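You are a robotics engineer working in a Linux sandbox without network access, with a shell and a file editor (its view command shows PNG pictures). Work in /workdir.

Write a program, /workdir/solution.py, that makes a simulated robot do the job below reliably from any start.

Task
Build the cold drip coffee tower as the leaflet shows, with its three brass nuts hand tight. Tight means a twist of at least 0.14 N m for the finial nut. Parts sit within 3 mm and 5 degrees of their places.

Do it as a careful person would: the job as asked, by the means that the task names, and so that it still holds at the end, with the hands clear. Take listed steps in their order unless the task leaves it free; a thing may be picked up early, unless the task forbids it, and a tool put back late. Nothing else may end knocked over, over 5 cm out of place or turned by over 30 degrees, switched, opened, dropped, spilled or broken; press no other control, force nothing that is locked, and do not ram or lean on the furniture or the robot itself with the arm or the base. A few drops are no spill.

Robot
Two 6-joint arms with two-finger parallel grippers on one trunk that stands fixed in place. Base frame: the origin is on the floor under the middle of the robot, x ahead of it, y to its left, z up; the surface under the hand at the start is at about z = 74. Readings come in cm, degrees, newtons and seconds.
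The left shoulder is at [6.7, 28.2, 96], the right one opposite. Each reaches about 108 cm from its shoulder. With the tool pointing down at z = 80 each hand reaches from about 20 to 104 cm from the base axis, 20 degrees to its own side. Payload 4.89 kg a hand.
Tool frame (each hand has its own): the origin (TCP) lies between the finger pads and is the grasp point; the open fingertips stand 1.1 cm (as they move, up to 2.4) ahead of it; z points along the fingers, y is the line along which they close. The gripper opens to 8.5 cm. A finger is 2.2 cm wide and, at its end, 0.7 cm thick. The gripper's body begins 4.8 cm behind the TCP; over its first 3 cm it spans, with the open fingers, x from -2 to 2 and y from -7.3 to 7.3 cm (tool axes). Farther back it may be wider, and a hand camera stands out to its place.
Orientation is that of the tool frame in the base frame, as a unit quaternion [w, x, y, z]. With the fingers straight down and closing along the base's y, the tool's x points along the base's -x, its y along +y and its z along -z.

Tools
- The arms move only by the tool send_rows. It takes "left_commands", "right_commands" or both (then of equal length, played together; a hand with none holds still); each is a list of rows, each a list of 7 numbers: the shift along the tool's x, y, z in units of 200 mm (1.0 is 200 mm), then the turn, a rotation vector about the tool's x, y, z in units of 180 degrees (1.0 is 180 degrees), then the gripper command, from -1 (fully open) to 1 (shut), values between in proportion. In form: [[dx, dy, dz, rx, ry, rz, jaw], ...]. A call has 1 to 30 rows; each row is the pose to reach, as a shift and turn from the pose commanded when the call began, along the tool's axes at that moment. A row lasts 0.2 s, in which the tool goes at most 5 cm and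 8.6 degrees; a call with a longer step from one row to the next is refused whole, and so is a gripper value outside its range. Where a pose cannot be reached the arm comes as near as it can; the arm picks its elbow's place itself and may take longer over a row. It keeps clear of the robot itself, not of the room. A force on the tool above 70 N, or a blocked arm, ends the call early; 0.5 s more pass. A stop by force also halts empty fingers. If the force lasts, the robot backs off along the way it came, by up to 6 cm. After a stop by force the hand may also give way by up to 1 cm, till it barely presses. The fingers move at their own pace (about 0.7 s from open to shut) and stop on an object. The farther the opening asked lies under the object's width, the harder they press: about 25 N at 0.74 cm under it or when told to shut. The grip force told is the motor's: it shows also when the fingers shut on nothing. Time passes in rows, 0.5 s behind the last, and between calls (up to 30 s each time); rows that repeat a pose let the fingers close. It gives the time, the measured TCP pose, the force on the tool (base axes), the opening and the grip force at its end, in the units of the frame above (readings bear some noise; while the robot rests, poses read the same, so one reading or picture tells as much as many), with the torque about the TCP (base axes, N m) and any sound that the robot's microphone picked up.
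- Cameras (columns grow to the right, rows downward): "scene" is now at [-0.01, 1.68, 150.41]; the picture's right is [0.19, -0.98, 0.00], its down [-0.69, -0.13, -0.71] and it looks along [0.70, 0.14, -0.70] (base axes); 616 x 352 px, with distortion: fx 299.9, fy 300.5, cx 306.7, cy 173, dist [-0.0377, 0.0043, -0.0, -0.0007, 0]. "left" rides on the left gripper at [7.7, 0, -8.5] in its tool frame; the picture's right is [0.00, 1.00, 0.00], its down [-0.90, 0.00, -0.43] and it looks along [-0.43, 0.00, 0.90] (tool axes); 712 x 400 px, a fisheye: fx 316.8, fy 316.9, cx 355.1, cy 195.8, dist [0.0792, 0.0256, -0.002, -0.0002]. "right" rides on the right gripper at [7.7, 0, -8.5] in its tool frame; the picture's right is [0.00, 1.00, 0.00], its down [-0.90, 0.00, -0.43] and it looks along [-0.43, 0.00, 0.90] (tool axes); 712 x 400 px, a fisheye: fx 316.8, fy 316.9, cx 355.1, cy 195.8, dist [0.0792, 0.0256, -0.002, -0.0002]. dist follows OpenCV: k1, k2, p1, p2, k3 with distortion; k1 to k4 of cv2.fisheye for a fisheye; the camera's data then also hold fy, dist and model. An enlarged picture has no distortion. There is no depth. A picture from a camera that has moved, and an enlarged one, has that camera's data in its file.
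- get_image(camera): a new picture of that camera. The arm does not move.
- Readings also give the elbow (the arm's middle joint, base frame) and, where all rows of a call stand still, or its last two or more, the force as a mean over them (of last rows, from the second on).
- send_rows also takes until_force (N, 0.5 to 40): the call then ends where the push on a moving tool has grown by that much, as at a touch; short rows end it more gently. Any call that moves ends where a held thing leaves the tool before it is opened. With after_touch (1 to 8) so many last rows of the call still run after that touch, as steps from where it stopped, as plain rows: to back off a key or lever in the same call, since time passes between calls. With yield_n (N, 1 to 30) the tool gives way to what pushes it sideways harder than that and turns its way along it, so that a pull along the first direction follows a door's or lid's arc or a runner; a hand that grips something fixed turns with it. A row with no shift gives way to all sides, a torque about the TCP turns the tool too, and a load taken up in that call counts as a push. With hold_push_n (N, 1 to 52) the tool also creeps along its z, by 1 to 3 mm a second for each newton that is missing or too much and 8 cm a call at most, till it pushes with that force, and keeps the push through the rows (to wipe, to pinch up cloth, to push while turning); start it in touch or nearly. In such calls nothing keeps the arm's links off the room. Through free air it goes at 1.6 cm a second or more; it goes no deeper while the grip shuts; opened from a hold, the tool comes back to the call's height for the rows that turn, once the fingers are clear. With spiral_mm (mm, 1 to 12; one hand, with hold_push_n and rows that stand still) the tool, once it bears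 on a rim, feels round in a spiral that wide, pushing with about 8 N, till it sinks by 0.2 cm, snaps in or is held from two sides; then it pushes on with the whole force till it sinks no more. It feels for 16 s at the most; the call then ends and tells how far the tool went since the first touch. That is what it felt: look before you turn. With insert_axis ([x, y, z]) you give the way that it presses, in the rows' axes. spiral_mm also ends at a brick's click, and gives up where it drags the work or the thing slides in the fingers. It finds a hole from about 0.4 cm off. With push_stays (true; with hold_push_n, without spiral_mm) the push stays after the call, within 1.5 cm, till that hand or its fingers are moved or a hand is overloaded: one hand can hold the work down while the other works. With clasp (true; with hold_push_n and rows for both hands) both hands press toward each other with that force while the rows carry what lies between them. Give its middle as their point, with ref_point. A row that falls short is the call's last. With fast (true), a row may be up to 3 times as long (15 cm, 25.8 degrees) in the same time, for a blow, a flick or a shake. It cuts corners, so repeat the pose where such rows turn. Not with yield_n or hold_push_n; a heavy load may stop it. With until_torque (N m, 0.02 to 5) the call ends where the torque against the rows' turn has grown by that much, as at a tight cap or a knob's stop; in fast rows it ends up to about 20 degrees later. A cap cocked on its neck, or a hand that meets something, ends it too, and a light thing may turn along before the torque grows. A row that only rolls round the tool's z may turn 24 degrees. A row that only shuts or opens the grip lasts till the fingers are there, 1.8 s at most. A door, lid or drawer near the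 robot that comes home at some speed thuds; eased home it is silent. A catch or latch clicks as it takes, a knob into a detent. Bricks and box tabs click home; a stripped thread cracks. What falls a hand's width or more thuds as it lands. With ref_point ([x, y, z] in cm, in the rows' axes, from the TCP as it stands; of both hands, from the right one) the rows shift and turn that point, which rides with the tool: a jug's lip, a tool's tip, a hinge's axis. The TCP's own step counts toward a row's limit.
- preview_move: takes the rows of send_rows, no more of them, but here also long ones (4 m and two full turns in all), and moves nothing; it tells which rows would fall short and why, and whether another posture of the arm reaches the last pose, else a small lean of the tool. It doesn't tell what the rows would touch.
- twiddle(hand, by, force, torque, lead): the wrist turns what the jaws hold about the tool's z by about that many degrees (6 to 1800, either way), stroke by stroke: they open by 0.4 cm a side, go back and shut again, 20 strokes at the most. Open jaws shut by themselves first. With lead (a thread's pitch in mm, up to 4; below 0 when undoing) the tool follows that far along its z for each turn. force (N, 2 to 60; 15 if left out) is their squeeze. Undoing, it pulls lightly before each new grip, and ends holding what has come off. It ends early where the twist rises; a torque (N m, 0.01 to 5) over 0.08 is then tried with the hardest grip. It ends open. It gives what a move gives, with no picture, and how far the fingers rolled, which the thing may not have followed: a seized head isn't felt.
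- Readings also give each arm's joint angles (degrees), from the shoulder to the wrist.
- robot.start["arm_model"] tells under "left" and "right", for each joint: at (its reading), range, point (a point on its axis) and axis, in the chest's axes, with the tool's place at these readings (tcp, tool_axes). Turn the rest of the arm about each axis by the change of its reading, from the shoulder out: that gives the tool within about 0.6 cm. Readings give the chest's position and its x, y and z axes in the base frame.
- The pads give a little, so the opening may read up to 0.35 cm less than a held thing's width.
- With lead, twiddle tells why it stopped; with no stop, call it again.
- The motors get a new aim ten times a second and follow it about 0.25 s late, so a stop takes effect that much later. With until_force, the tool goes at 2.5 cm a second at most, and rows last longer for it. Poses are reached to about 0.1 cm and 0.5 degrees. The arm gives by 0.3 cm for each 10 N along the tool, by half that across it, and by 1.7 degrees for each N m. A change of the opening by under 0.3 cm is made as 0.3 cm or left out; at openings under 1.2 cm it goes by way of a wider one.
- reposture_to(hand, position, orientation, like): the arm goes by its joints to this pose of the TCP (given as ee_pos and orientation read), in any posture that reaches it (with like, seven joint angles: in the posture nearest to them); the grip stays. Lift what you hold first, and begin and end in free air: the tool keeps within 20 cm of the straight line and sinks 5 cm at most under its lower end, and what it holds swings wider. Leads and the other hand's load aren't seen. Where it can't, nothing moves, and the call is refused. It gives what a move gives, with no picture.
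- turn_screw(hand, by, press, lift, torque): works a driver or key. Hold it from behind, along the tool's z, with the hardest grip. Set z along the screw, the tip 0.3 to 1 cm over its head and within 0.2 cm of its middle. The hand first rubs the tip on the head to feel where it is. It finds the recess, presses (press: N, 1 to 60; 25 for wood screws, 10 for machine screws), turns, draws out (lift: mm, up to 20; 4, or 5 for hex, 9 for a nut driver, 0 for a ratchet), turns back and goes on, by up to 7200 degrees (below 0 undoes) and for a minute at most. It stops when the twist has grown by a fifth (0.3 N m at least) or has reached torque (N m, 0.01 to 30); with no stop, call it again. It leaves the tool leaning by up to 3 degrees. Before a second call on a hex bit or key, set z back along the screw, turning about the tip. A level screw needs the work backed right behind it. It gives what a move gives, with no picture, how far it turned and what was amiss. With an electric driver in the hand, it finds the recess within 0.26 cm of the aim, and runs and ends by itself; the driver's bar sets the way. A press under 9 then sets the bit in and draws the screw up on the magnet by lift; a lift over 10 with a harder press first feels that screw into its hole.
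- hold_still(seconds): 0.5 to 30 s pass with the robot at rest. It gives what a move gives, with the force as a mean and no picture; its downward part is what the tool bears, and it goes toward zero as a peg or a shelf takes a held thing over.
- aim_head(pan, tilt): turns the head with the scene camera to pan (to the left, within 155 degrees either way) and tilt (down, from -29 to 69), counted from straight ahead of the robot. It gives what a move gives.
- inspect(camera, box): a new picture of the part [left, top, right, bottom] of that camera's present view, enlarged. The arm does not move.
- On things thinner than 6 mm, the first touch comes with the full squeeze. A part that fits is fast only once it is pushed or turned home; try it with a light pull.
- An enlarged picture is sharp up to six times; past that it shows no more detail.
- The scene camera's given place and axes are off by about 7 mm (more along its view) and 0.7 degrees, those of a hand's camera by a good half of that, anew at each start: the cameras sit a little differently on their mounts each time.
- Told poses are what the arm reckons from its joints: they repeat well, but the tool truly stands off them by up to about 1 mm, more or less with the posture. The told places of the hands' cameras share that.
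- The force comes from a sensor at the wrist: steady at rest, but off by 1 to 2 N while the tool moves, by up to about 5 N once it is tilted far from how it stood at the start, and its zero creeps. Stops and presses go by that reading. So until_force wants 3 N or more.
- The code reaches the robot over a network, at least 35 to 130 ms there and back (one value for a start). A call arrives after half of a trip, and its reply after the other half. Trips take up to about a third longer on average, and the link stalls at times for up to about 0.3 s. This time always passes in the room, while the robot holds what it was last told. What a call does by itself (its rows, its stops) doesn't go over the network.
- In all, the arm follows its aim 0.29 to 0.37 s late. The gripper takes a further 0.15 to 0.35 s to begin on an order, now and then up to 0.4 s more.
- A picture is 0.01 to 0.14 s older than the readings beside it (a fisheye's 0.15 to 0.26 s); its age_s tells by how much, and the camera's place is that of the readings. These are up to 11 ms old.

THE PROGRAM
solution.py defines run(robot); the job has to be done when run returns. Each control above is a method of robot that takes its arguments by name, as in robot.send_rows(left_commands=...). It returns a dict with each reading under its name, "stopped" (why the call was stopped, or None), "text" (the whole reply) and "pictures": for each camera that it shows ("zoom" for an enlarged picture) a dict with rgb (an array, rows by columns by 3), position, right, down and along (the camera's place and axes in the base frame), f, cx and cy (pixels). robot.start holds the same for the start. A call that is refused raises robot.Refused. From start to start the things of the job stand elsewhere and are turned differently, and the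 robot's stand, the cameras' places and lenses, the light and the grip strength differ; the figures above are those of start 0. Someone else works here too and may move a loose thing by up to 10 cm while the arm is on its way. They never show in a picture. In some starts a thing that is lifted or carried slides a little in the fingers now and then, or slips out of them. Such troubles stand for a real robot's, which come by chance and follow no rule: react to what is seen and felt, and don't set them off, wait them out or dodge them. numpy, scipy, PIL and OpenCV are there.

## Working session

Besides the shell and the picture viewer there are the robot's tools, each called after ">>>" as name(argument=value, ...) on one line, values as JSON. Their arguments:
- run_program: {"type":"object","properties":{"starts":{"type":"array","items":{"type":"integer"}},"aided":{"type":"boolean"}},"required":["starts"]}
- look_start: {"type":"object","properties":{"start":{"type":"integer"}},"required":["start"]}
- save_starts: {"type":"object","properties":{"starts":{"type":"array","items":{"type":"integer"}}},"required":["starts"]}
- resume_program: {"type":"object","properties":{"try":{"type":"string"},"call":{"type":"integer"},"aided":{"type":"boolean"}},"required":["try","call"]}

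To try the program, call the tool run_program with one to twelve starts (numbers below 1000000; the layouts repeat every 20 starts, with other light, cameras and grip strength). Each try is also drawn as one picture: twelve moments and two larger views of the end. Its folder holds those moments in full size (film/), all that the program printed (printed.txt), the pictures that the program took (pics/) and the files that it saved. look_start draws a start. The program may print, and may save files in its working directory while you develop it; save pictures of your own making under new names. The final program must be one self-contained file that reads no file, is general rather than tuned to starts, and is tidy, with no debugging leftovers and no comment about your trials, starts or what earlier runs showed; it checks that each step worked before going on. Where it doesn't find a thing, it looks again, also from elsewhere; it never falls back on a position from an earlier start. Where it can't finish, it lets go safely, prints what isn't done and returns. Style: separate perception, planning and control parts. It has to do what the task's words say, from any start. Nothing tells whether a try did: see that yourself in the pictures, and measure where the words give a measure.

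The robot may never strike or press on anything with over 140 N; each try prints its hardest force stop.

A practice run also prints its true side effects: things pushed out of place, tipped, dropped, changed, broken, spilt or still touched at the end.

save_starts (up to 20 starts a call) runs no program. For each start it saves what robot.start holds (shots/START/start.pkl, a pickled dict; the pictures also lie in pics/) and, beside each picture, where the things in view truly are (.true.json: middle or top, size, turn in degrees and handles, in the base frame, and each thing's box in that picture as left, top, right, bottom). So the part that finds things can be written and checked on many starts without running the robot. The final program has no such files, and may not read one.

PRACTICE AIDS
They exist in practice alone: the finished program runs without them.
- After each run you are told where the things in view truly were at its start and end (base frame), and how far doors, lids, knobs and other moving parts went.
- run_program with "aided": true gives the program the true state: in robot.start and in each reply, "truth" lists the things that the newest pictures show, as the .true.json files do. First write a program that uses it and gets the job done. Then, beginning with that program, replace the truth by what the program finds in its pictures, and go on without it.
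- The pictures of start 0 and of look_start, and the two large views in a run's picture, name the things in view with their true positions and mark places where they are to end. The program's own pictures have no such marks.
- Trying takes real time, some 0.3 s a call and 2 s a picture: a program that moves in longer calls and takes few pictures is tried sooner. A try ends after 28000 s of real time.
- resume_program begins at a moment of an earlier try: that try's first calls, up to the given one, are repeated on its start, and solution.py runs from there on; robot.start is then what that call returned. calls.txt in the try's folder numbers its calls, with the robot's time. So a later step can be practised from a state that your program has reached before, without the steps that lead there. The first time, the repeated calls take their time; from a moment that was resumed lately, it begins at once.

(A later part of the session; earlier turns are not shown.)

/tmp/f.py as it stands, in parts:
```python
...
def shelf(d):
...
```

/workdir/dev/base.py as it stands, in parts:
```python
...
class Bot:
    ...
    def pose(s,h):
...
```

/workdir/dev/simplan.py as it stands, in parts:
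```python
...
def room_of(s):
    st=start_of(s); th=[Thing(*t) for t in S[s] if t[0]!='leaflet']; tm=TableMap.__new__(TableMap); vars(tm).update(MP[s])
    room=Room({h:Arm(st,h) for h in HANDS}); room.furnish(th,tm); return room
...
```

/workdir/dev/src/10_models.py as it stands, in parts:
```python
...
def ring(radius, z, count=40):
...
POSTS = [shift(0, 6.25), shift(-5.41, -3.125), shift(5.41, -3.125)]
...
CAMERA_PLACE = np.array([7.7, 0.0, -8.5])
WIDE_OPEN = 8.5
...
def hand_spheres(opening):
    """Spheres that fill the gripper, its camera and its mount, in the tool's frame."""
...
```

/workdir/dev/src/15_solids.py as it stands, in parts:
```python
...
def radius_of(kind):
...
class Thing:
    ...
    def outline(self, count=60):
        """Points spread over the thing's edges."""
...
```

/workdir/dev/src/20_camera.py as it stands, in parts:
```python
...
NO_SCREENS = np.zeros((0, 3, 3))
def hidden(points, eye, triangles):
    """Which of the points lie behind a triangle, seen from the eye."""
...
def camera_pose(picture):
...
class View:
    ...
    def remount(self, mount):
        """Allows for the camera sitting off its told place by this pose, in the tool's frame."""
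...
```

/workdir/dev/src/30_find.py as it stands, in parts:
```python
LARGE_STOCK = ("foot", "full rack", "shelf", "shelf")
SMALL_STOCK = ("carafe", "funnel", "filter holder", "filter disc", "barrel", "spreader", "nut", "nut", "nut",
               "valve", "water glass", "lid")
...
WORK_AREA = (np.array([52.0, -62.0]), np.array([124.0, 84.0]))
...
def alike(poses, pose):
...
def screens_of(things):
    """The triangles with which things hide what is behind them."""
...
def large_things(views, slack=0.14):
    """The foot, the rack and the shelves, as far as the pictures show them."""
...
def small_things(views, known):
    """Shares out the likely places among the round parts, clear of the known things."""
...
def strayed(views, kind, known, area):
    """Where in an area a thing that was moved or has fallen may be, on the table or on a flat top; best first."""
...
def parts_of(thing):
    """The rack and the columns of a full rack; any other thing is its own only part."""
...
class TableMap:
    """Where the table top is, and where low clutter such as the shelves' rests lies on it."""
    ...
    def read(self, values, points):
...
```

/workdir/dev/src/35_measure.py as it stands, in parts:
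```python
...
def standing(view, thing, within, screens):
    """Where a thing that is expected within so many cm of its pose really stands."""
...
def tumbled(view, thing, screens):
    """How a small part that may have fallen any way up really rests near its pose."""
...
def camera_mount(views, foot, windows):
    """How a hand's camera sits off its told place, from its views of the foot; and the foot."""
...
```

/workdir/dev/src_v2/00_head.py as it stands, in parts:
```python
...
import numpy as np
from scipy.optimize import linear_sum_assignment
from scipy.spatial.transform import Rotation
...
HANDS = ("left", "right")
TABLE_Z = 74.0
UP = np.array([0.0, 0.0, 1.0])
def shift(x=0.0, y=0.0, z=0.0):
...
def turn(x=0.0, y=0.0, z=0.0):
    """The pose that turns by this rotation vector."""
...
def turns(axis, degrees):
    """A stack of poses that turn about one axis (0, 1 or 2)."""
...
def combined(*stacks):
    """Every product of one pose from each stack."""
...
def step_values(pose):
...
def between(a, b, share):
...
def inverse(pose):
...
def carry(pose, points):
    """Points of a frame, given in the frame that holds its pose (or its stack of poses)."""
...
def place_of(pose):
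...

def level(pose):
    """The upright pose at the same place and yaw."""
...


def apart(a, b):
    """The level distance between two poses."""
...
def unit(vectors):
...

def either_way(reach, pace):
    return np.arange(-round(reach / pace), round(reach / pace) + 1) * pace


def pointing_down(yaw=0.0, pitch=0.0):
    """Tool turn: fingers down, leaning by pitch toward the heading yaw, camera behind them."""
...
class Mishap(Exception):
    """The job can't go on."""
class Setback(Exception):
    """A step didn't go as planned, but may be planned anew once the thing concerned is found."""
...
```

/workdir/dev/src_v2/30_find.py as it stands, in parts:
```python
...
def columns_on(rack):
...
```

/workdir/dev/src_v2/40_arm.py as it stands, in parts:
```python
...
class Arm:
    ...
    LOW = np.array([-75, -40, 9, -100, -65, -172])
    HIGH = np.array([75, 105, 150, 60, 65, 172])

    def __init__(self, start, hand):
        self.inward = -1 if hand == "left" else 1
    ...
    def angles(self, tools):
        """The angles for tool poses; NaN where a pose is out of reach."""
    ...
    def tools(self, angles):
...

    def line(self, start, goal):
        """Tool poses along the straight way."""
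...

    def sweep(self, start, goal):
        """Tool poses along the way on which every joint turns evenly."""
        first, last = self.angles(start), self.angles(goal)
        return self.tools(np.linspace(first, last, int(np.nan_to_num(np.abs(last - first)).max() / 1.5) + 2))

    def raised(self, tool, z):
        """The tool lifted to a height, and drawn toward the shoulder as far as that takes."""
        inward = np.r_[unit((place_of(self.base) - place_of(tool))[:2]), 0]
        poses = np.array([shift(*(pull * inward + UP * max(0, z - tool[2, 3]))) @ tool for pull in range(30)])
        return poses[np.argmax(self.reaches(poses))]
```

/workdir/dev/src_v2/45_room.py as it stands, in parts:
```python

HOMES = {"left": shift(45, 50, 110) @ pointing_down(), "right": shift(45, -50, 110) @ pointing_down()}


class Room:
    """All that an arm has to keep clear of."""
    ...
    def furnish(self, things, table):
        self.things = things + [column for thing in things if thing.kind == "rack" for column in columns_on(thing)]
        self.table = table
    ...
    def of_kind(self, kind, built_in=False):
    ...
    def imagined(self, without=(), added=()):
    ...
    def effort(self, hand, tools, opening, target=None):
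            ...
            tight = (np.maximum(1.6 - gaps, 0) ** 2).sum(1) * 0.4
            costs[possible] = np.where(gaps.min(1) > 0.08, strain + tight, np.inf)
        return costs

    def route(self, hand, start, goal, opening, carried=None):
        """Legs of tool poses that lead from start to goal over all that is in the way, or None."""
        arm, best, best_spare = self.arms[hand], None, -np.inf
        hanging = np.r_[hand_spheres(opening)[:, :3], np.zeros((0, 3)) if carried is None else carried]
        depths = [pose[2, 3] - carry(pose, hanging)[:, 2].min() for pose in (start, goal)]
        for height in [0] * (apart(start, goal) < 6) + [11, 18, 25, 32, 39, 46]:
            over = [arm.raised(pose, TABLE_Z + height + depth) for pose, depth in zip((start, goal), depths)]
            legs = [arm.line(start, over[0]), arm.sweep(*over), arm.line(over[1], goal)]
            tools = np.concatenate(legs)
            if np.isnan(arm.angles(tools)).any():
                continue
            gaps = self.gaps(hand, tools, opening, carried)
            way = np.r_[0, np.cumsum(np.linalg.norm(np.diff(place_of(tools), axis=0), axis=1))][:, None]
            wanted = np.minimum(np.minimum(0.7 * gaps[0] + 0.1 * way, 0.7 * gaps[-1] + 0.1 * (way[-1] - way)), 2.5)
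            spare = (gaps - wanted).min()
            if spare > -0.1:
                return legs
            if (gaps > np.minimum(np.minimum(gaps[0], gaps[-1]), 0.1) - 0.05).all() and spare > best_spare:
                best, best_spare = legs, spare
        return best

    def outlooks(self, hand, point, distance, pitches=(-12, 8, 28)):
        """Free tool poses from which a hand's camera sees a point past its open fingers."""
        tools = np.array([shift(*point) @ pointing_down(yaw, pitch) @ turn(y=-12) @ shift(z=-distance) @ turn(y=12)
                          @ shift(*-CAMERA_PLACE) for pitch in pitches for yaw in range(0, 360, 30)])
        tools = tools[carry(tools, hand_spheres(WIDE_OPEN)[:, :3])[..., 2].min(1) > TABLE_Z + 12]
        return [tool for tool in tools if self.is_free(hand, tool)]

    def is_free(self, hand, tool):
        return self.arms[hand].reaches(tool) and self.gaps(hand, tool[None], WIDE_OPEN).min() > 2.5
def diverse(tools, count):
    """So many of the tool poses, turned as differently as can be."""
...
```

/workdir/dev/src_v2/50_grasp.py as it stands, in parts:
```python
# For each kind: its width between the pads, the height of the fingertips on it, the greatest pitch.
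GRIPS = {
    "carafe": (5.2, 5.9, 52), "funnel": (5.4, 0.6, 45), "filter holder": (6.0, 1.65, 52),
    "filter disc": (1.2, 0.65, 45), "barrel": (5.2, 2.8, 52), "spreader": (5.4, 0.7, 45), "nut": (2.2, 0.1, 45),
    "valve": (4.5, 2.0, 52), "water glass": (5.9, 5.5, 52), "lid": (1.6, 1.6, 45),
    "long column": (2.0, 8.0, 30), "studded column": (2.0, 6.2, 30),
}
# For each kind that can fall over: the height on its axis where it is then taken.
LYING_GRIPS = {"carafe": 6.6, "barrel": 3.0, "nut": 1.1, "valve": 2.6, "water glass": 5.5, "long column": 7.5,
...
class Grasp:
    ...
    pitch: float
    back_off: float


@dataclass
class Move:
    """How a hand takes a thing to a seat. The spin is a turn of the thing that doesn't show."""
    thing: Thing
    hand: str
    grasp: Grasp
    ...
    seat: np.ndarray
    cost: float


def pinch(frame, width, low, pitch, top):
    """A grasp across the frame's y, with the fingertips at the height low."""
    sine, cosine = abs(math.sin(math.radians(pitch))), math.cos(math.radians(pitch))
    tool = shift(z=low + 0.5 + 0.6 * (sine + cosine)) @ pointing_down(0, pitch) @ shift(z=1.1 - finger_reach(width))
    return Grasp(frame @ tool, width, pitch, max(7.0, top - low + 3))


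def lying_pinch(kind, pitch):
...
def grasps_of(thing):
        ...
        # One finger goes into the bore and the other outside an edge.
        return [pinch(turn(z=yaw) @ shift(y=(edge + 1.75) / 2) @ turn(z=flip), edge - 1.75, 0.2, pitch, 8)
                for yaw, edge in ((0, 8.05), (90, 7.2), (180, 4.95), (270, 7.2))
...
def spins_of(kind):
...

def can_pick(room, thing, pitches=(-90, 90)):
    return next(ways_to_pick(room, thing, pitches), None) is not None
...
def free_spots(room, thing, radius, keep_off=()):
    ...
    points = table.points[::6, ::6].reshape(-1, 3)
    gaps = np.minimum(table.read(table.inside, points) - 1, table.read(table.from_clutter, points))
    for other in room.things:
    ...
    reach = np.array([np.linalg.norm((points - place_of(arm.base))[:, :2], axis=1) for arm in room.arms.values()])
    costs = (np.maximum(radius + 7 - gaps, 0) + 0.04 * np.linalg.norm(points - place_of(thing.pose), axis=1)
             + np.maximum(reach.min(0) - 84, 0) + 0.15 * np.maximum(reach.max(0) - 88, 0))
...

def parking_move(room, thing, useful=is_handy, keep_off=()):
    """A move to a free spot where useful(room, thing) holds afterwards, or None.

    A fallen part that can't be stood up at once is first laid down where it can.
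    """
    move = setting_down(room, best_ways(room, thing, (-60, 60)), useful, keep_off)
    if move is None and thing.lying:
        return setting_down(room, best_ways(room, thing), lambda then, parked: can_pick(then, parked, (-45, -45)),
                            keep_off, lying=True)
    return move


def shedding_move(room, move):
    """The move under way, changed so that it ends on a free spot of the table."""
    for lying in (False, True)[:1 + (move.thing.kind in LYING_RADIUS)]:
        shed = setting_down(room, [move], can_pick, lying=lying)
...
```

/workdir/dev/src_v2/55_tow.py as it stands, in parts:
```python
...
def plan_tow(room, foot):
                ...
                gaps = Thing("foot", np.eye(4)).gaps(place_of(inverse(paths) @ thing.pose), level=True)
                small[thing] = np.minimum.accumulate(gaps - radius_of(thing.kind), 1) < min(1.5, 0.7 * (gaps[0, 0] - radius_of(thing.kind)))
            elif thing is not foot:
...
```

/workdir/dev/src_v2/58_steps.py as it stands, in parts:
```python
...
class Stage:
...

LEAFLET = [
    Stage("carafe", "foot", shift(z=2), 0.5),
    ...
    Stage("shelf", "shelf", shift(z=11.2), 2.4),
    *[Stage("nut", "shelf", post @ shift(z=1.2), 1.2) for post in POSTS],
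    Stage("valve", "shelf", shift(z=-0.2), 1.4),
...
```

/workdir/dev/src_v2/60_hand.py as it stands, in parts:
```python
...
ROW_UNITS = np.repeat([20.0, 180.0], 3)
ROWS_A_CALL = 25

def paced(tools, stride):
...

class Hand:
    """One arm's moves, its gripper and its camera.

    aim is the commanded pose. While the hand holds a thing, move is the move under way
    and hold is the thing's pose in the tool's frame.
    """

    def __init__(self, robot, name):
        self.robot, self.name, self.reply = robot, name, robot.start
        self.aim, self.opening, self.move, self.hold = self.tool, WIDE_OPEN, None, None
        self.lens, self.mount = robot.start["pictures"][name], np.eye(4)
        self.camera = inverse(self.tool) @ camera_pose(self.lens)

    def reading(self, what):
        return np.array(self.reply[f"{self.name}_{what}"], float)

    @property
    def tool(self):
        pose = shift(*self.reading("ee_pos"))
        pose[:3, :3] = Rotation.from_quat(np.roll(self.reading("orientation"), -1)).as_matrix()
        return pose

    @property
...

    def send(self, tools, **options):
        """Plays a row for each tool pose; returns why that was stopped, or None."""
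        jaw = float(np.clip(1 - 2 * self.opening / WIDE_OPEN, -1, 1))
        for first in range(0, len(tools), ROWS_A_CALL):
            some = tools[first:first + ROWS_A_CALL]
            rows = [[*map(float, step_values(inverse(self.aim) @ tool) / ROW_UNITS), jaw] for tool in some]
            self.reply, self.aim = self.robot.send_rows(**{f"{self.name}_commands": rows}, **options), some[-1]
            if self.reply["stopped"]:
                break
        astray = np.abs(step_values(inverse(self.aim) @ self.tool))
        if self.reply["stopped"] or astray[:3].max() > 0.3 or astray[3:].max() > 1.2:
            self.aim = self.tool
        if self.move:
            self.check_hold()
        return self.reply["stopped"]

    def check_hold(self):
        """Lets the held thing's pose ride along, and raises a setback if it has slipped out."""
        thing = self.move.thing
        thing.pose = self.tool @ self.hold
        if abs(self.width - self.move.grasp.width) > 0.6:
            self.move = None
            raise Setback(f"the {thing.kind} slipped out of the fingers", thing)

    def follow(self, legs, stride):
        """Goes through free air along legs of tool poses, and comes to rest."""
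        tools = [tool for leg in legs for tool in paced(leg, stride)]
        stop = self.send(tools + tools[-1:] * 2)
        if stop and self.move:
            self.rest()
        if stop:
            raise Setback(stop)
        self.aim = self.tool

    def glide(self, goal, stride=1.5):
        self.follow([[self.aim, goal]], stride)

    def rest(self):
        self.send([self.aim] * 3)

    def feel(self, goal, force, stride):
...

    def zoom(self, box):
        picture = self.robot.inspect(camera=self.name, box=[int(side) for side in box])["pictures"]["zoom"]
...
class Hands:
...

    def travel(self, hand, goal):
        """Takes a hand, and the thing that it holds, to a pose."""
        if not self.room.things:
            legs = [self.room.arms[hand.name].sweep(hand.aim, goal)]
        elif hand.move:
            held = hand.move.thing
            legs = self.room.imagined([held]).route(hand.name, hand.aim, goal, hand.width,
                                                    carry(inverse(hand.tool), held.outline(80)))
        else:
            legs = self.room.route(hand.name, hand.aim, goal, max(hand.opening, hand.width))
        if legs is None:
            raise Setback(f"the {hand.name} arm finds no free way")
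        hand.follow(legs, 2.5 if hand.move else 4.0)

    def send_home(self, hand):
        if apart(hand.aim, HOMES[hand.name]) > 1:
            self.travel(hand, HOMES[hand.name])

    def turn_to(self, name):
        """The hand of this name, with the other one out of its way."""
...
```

```bash
cd /workdir/dev/src; python - <<'EOF'
import re
def sub(path, old, new, count=1):
    s=open(path).read()
    assert s.count(old)>=1, (path, old[:60])
    open(path,'w').write(s.replace(old,new,count))
def cut(path, start, end, new):
    s=open(path).read()
    i=s.index(start); j=s.index(end,i) if end else len(s)
    open(path,'w').write(s[:i]+new+s[j:])

sub('00_head.py','from scipy.optimize import','from scipy.integrate import cumulative_trapezoid\nfrom scipy.optimize import')
sub('00_head.py','''def level(pose):''','''def angle_between(a, b):
    return float(np.linalg.norm(step_values(inverse(a) @ b)[3:]))


def level(pose):''')
sub('00_head.py','''def either_way(''','''def from_to(first, last):
    return np.linspace(first, last, abs(last - first) + 1).round().astype(int)


def either_way(''')
cut('40_arm.py','    def line(self',None,'''    def sweep(self, start, goal):
        """Tool poses, a finger's width apart, along the way on which every joint turns evenly."""
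        first, last = self.angles(start), self.angles(goal)
        return self.tools(np.linspace(first, last, int(np.nan_to_num(np.abs(last - first) / self.STEPS).max()) + 2))

    def at_heights(self, tools, heights):
        """Each tool pose at each height, drawn toward the shoulder as far as that takes."""
        poses = np.repeat(tools[:, None], len(heights), 1)
        poses[..., 2, 3] = heights
        far = np.ones(poses.shape[:2], bool)
        for _ in range(60):
            far[far] = ~(self.angles(poses[far])[:, 2] >= self.LOW[2])
            poses[far, :2, 3] += 0.5 * unit((place_of(self.base) - place_of(poses[far]))[:, :2])
        return poses
''')
sub('40_arm.py','''    HIGH = np.array([75, 105, 150, 60, 65, 172])
''','''    HIGH = np.array([75, 105, 150, 60, 65, 172])
    STEPS = np.array([1.5, 1.5, 2, 4, 4, 8])
''')
sub('45_room.py','''things + [column for thing in things if thing.kind == "rack" for column in columns_on(thing)]''','''[part for thing in things for part in parts_of(thing)]''')
sub('45_room.py','''pointing_down()}
''','''pointing_down()}
CEILING = TABLE_Z + 60
BLOCKED = 1e6
''')
cut('45_room.py','    def route(self','    def outlooks(','''    def route(self, hand, start, goal, opening, carried=None):
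        """Legs of tool poses, plumb and level by turns, that lead from start to goal; None if all are blocked.

        A load is carried low, and an empty hand passes above the loose parts.
        """
        arm, ends = self.arms[hand], (start[2, 3], goal[2, 3])
        heights = np.unique(np.r_[np.arange(min(ends), CEILING, 2.0), ends])
        grid, (first, last) = arm.at_heights(arm.sweep(start, goal), heights), np.searchsorted(heights, ends)
        grid[0, first], grid[-1, last] = start, goal
        gaps = self.gaps(hand, grid, opening, carried)
        least = np.minimum(np.minimum(gaps[0, first], gaps[-1, last]), 0.1) - 0.05
        nearness = np.where((gaps > least).all(-1), 3 * (np.maximum(2.5 - gaps, 0) ** 2).sum(-1), BLOCKED)
        above = heights - TABLE_Z
        habit = 0.5 * np.maximum(14 - above, 0) if carried is None else 0.15 * above
        across = cumulative_trapezoid(1 + 3 * nearness + habit, axis=0, initial=0)
        upward = cumulative_trapezoid(1 + nearness, heights / 2, axis=1, initial=0)
        # The way is level at one height up to some step, and at a second height from there on.
        k, a, b = np.ix_(*(range(size) for size in (len(grid), len(heights), len(heights))))
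        costs = (abs(upward[0, a] - upward[0, first]) + across[k, a] + abs(upward[k, b] - upward[k, a])
                 + across[-1, b] - across[k, b] + abs(upward[-1, last] - upward[-1, b])
                 + 3 * (a != first) + 6 * (a != b) + 3 * (b != last))
        if not costs.min() < BLOCKED / 100:
            return None
        k, a, b = np.unravel_index(costs.argmin(), costs.shape)
        corners = [(0, first), (0, a), (k, a), (k, b), (len(grid) - 1, b), (len(grid) - 1, last)]
        return [grid[from_to(here[0], there[0]), from_to(here[1], there[1])]
                for here, there in zip(corners, corners[1:]) if here != there]

''')
EOF
sed -n 1,60p 45_room.py | head -20
```

```text
HOMES = {"left": shift(45, 50, 110) @ pointing_down(), "right": shift(45, -50, 110) @ pointing_down()}
CEILING = TABLE_Z + 60
BLOCKED = 1e6


class Room:
    """All that an arm has to keep clear of."""

    def __init__(self, arms):
        self.arms, self.things, self.table, self.back = arms, [], None, None
        self.ys = np.arange(-80.0, 100.0)

    def furnish(self, things, table):
        self.things = [part for thing in things for part in parts_of(thing)]
        self.table = table
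        # Behind the farthest parts stands the leaflet; that side counts as a slope.
        self.back = np.full(len(self.ys), 98.0)
        for thing in things:
```

```bash
cd /workdir/dev; cat > ed.py <<'EOF'
import os
os.chdir('/workdir/dev/src')
def sub(path, old, new, count=1):
    s=open(path).read()
    assert s.count(old)>=1, (path, old[:60])
    open(path,'w').write(s.replace(old,new,count))
def cut(path, start, end, new):
    s=open(path).read()
    i=s.index(start); j=s.index(end,i) if end else len(s)
    open(path,'w').write(s[:i]+new+s[j:])
EOF
python - <<'EOF'
exec(open('/workdir/dev/ed.py').read())
cut('50_grasp.py','GRIPS = {','# For each kind that can fall','''GRIPS = {
    "carafe": (5.2, 5.6, 52), "funnel": (5.4, 0.2, 45), "filter holder": (6.0, 1.62, 52),
    "filter disc": (1.2, 0.55, 45), "barrel": (5.2, 2.8, 52), "spreader": (5.4, 0.35, 45), "nut": (2.2, 0.12, 45),
    "valve": (4.5, 1.9, 52), "water glass": (5.9, 5.5, 52), "lid": (1.6, 1.5, 45),
    "long column": (2.0, 8.0, 30), "studded column": (2.0, 6.2, 30),
}
''')
sub('50_grasp.py','''    back_off: float

''','''    back_off: float
    slack: float = 0.4

    def holds(self, width):
        """Whether the fingers' opening fits a hold on the part."""
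        return -self.slack < width - self.width < 0.35

''')
sub('50_grasp.py','edge - 1.75, 0.2, pitch, 8)','edge - 1.75, 0.14, pitch, 8)')
sub('50_grasp.py','''def can_pick(''','''def ways_to_snatch(room, nut):
    """For each hand, a way to get a nut out of an awkward place: from any side, however it lies.

    The nut then counts as upright in the fingers, so it is put down with the tool plumb, any way up.
    """
    grasp = replace(pinch(np.eye(4), 2.95, 0.15, 0, 0), slack=0.95)
    tools = np.array([pinch(np.eye(4), grasp.width, low, pitch, 0).tool
                      for low in (0.15, 0.45) for pitch in (0, 30, -30, 45, -45, -60, -70, -78)])
    spins = inverse(nut.pose) @ nut.footing @ combined(spins_of("nut"), tools) @ inverse(grasp.tool)
    for hand in HANDS:
        costs = pick_efforts(room, hand, nut, grasp, spins)
        if np.isfinite(costs.min()):
            yield Move(nut, hand, grasp, spins[costs.argmin()], None, costs.min())


def can_pick(''')
sub('50_grasp.py','table.read(table.inside, points) - 1,','table.read(table.inside, points) - 3,')
sub('50_grasp.py','0.04 * np.linalg.norm(points','0.15 * np.linalg.norm(points')
cut('50_grasp.py','def parking_move(','def shedding_move(','''def parking_move(room, thing, useful=is_handy, keep_off=()):
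    """A move to a free spot where useful(room, thing) holds afterwards, or None.

    A fallen part that can't be stood up at once is first laid down where it can.
    """
    move = setting_down(room, best_ways(room, thing, (-60, 60)), useful, keep_off)
    if move is None and thing.lying:
        move = setting_down(room, best_ways(room, thing), lambda then, parked: can_pick(then, parked, (-45, -45)),
                            keep_off, lying=True)
    if move is None and thing.kind == "nut":
        move = setting_down(room, list(ways_to_snatch(room, thing)), is_handy, keep_off)
    return move


''')
sub('58_steps.py','''    *[Stage("nut", "shelf", post @ shift(z=1.2), 1.2) for post in POSTS],''','''    *[Stage("nut", "shelf", post @ shift(z=1.2 + THREAD_RUN), 1.2 - THREAD_RUN) for post in POSTS],''')
sub('58_steps.py','''LEAFLET = [''','''# A nut's seat is where its thread begins to bite, this high over the shelf.
THREAD_RUN = 0.57
LEAFLET = [''')
sub('55_tow.py','''                small[thing] = np.minimum.accumulate(gaps - radius_of(thing.kind), 1) < min(1.5, 0.7 * (gaps[0, 0] - radius_of(thing.kind)))''','''                gaps = np.minimum.accumulate(gaps - radius_of(thing.kind), 1)
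                small[thing] = gaps < min(1.5, 0.7 * gaps[0, 0])''')
EOF
sed -i 's/th=\[Thing(\*t) for t in S\[s\] if/th=[Thing("full rack" if t[0]=="rack" else t[0],*t[1:]) for t in S[s] if/' simplan.py; grep -n "full rack" simplan.py
```

```text
4:    st=start_of(s); th=[Thing("full rack" if t[0]=="rack" else t[0],*t[1:]) for t in S[s] if t[0]!='leaflet']; tm=TableMap.__new__(TableMap); vars(tm).update(MP[s])
```

```bash
cd /workdir/dev; python - <<'EOF'
exec(open('/workdir/dev/ed.py').read())
sub('50_grasp.py','''    cost: float

''','''    cost: float

    @property
    def taking(self):
        return self.thing.pose @ self.spin @ self.grasp.tool

    def over_seat(self, height):
        return shift(z=height) @ self.seat @ self.grasp.tool

''')
sub('45_room.py','''    """All that an arm has to keep clear of."""

    def __init__(self, arms):
        self.arms, self.things, self.table, self.back = arms, [], None, None
''','''    """All that an arm has to keep clear of, and the tool poses at which picking or placing has failed."""

    def __init__(self, arms):
        self.arms, self.things, self.table, self.back, self.failures = arms, [], None, None, []
''')
sub('45_room.py','''strain + tight, np.inf)
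        return costs
''','''strain + tight, np.inf)
        return costs + 4 * sum(alike(tools[:, 0], failure) for failure in self.failures)
''')
sub('45_room.py','''def outlooks(self, hand, point, distance, pitches=(-12, 8, 28)):
        """Free tool poses from which a hand's camera sees a point past its open fingers."""
        tools = np.array([shift(*point) @ pointing_down(yaw, pitch) @ turn(y=-12) @ shift(z=-distance) @ turn(y=12)
                          @ shift(*-CAMERA_PLACE) for pitch in pitches for yaw in range(0, 360, 30)])
        tools = tools[carry(tools, hand_spheres(WIDE_OPEN)[:, :3])[..., 2].min(1) > TABLE_Z + 12]
        return [tool for tool in tools if self.is_free(hand, tool)]
''','''def outlooks(self, hand, points, distance, screens=NO_SCREENS):
        """Free tool poses from which a hand's camera sees some points past its open fingers."""
        stand_off = turn(y=-12) @ shift(z=-distance) @ turn(y=12) @ shift(*-CAMERA_PLACE)
        tools = np.array([shift(*points.mean(0)) @ pointing_down(yaw, pitch) @ stand_off
                          for pitch in (-12, 8, 28, 45) for yaw in range(0, 360, 30)])
        tools = tools[carry(tools, hand_spheres(WIDE_OPEN)[:, :3])[..., 2].min(1) > TABLE_Z + 12]
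        return [tool for tool in tools if self.is_free(hand, tool)
                and hidden(points, place_of(tool @ shift(*CAMERA_PLACE)), screens).mean() < 0.5]
''')

sub('60_hand.py','ROWS_A_CALL = 25','ROWS_A_CALL = 30')
cut('60_hand.py','class Hand:','    def reading(','''class Hand:
    """One arm's moves, its gripper and its camera.

    While the hand holds a thing, move is the move under way and hold is the thing's pose in the tool's frame.
    """

    def __init__(self, robot, name):
        self.robot, self.name, self.reply = robot, name, robot.start
        self.opening, self.move, self.hold = WIDE_OPEN, None, None
        self.lens, self.mount = robot.start["pictures"][name], np.eye(4)
        self.camera = inverse(self.tool) @ camera_pose(self.lens)

''')
cut('60_hand.py','    def send(self','    def zoom(','''    def send(self, tools, **options):
        """Plays a row for each tool pose; returns why that was stopped, or None."""
        jaw, origin = float(np.clip(1 - 2 * self.opening / WIDE_OPEN, -1, 1)), self.tool
        for first in range(0, len(tools), ROWS_A_CALL):
            some = tools[first:first + ROWS_A_CALL]
            rows = [[*map(float, step_values(inverse(origin) @ tool) / ROW_UNITS), jaw] for tool in some]
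            self.reply, origin = self.robot.send_rows(**{f"{self.name}_commands": rows}, **options), some[-1]
            if self.reply["stopped"]:
                break
        if self.move:
            self.check_hold()
        return self.reply["stopped"]

    def check_hold(self):
        """Lets the held thing's pose ride along, and raises a setback if it has slipped out."""
        thing, grasp = self.move.thing, self.move.grasp
        thing.pose = self.tool @ self.hold
        if self.width < grasp.width - grasp.slack - 0.2:
            self.move = None
            raise Setback(f"the {thing.kind} slipped out of the fingers", thing)

    def follow(self, legs, stride):
        """Goes through free air along legs of tool poses, and comes to rest."""
        tools = [tool for leg in legs for tool in paced(leg, stride)]
        stop = self.send(tools + tools[-1:] * 2)
        if stop and self.move:
            self.send([self.tool] * 3)
        if stop:
            raise Setback(stop)

    def glide(self, *goals, stride=1.5):
        """Goes straight to one goal after the other."""
        self.follow(list(zip((self.tool, *goals), goals)), stride)

    def feel(self, goal, stride):
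        """Goes straight toward a goal, but no farther than to a touch; returns why it stopped."""
        count = math.ceil(max(np.linalg.norm(place_of(goal - self.tool)) / stride, 1))
        return self.send([between(self.tool, goal, share) for share in np.linspace(0, 1, count + 1)[1:]] + [goal],
                         until_force=TOUCH)

    def roll(self, angles, **options):
        """Turns the tool about its axis through these angles, clockwise for a nut; returns why it stopped."""
        return self.send(self.tool @ turns(2, np.array(angles, float)), **options)

    def twist(self, torque):
        """Gives a nut a short turn and opens; tells whether the twist rose to the torque."""
        self.reply = self.robot.twiddle(hand=self.name, by=90, lead=1.0, torque=torque)
        self.opening = self.width
        return "torque" in (self.reply["stopped"] or "")

    def grip(self, opening):
        self.opening = min(opening, WIDE_OPEN)
        self.send([self.tool])

''')
sub('60_hand.py','ROWS_A_CALL = 30\n','ROWS_A_CALL = 30\nTOUCH = 4.0\n')
cut('60_hand.py','    def travel(self','    def turn_to(','''    def travel(self, hand, goal):
        """Takes a hand, and the thing that it holds, to a pose."""
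        if not self.room.things:
            legs = [self.room.arms[hand.name].sweep(hand.tool, goal)]
        elif hand.move:
            held = hand.move.thing
            legs = self.room.imagined([held]).route(hand.name, hand.tool, goal, hand.width,
                                                    carry(inverse(hand.tool), held.outline(80)))
        else:
            legs = self.room.route(hand.name, hand.tool, goal, max(hand.opening, hand.width))
        if legs is None:
            raise Setback(f"the {hand.name} arm finds no free way")
        hand.follow(legs, 4.0)

    def send_home(self, hand):
        if apart(hand.tool, HOMES[hand.name]) > 2:
            self.travel(hand, HOMES[hand.name])

''')
sub('50_grasp.py','''    def holds(self, width):''','''    @property
    def squeeze(self):
        """The opening to ask for a firm hold."""
        return self.width - self.slack - 0.7

    def holds(self, width):''')
EOF
cat > src/65_scout.py <<'EOF'


# Each station is a hand, the y of its camera and its yaw.
SURVEYS = (
    (("left", 58, -90), ("left", 42, 90), ("left", 22, 90),
     ("right", 0, -90), ("right", -20, -90), ("right", -38, 90)),
    (("right", -46, -90), ("right", -28, 90), ("right", -8, 90),
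     ("left", 12, -90), ("left", 32, -90), ("left", 52, 90)),
)
SEEN, LOOSE_NUT_SEEN, CLEARLY_SEEN = 0.22, 0.5, 0.8


class Scout:
    """Takes the hands' cameras round, and keeps the model of the room true to what they show."""

    def __init__(self, hands, room):
        self.hands, self.room = hands, room

    def post(self, name, tool):
        """Brings a hand to a pose, with its fingers out of the picture."""
        hand = self.hands.reach(name, tool)
        hand.grip(WIDE_OPEN)
        return hand

    def survey(self, stations):
        """Pictures of the whole table, each with the hand that took it."""
        pictures = []
        for name, y, yaw in stations:
            tool = shift(83, y, 116) @ pointing_down(yaw, -12) @ shift(*-CAMERA_PLACE)
            if not self.room.things or self.room.is_free(name, tool):
                hand = self.post(name, tool)
                pictures.append((hand, hand.zoom([155, 0, 555, 240])))
        return pictures

    def calibrate(self, foot):
        """Finds how each camera sits on its mount, from views of the foot; tells whether that worked."""
        for name in HANDS[::-1]:
            near, far = (self.room.outlooks(name, carry(foot.pose, 2 * UP[None]), distance) for distance in (28, 42))
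            tools = diverse(near, 3) + diverse(far[::-1], 2)
            views = [self.hands.reach(name, tool).look(foot.outline()) for tool in tools]
            mount, seen = camera_mount(views, foot, (1.5, 1.0, 0.6, 0.4, 0.25, 0.15, 0.1, 0.07))
            if seen.score < 0.45:
                return False
            self.hands.named[name].mount, foot.pose = mount, seen.pose
        return True

    def take_stock(self):
        """Finds every part, looking again from elsewhere while one is missing."""
        pictures, calibrated, missing = [], False, ["foot"]
        for stations in SURVEYS * 2:
            pictures = (pictures if calibrated else []) + self.survey(stations)
            views = [view for _, view in pictures]
            if not calibrated:
                large = large_things(views, slack=0.9)
                self.room.furnish(large, TableMap(views, large))
                calibrated = any(self.calibrate(foot) for foot in self.room.of_kind("foot"))
            if calibrated:
                for hand, view in pictures:
                    view.remount(hand.mount)
                things = large_things(views)
                things += small_things(views, things)
                self.room.furnish(things, TableMap(views, things))
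                missing = Counter(LARGE_STOCK + SMALL_STOCK) - Counter(thing.kind for thing in things)
                if not missing:
                    return
        raise Mishap("can't find the " + " and the ".join(missing))

    def screens_round(self, thing):
        return screens_of(other for other in self.room.things
                          if other is not thing and apart(other.pose, thing.pose) < 14)

    def confirm(self, view, thing, within):
        """Whether a picture shows a thing near its pose; if so, notes where exactly it stands."""
        screens, loose_nut = self.screens_round(thing), thing.kind == "nut" and not thing.built_in
        seen = standing(view, thing, within, screens)
        if loose_nut and seen.score < CLEARLY_SEEN:
            other = tumbled(view, thing, screens)
            seen = other if other.score > seen.score + 0.05 else seen
        found = seen.score > (LOOSE_NUT_SEEN if loose_nut else SEEN)
        if found:
            thing.pose = seen.pose
        return found

    def views_round(self, name, points, distance, count, screens=NO_SCREENS):
        """Pictures of some points by one hand, from one side after another."""
        for tool in diverse(self.room.outlooks(name, points, distance, screens), count):
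            yield self.post(name, tool).look(points)

    def nearer_first(self, pose):
        return sorted(HANDS, key=lambda name: apart(self.room.arms[name].base, pose))

    def close_ups(self, thing, count):
        """Pictures of a thing from near by, or from farther off where the hands have no room."""
        return itertools.islice((view for distance in (24, 36) for name in self.nearer_first(thing.pose) for view in
                                 self.views_round(name, thing.outline(), distance, 2, self.screens_round(thing))), count)

    def confirm_from_elsewhere(self, thing, within, count=4):
        return any(self.confirm(view, thing, within) for view in self.close_ups(thing, count))

    def searches(self, last):
        """Rounds of pictures, each with its area: round a last known pose, round the foot, and the whole table."""
        for middle in [last] + [thing.pose for thing in self.room.things if thing.kind == "foot"]:
            place, views = middle[:2, 3], []
            for name in self.nearer_first(middle):
                views += self.views_round(name, np.r_[place, TABLE_Z] + ring(20, 0), 40, 3)
                yield views, (place - 22, place + 22)
        for stations in SURVEYS:
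            yield [view for _, view in self.survey(stations)], WORK_AREA

    def find_again(self, thing):
        """Looks for a thing that was moved or has fallen, and checks each likely place from near by."""
        others = [other for other in self.room.things if other is not thing]
        self.room.things, checked = others, []
        for views, area in self.searches(thing.pose):
            for guess in strayed(views, thing.kind, others, area)[:3]:
                if not any(alike(guess.pose, pose) for pose in checked):
                    checked.append(guess.pose)
                    thing.pose, self.room.things = guess.pose, others + [thing]
                    if self.confirm_from_elsewhere(thing, 1.0, 2):
                        return
                    self.room.things = others
        raise Mishap(f"the {thing.kind} can't be found")
EOF
```

```text
(no output)
```

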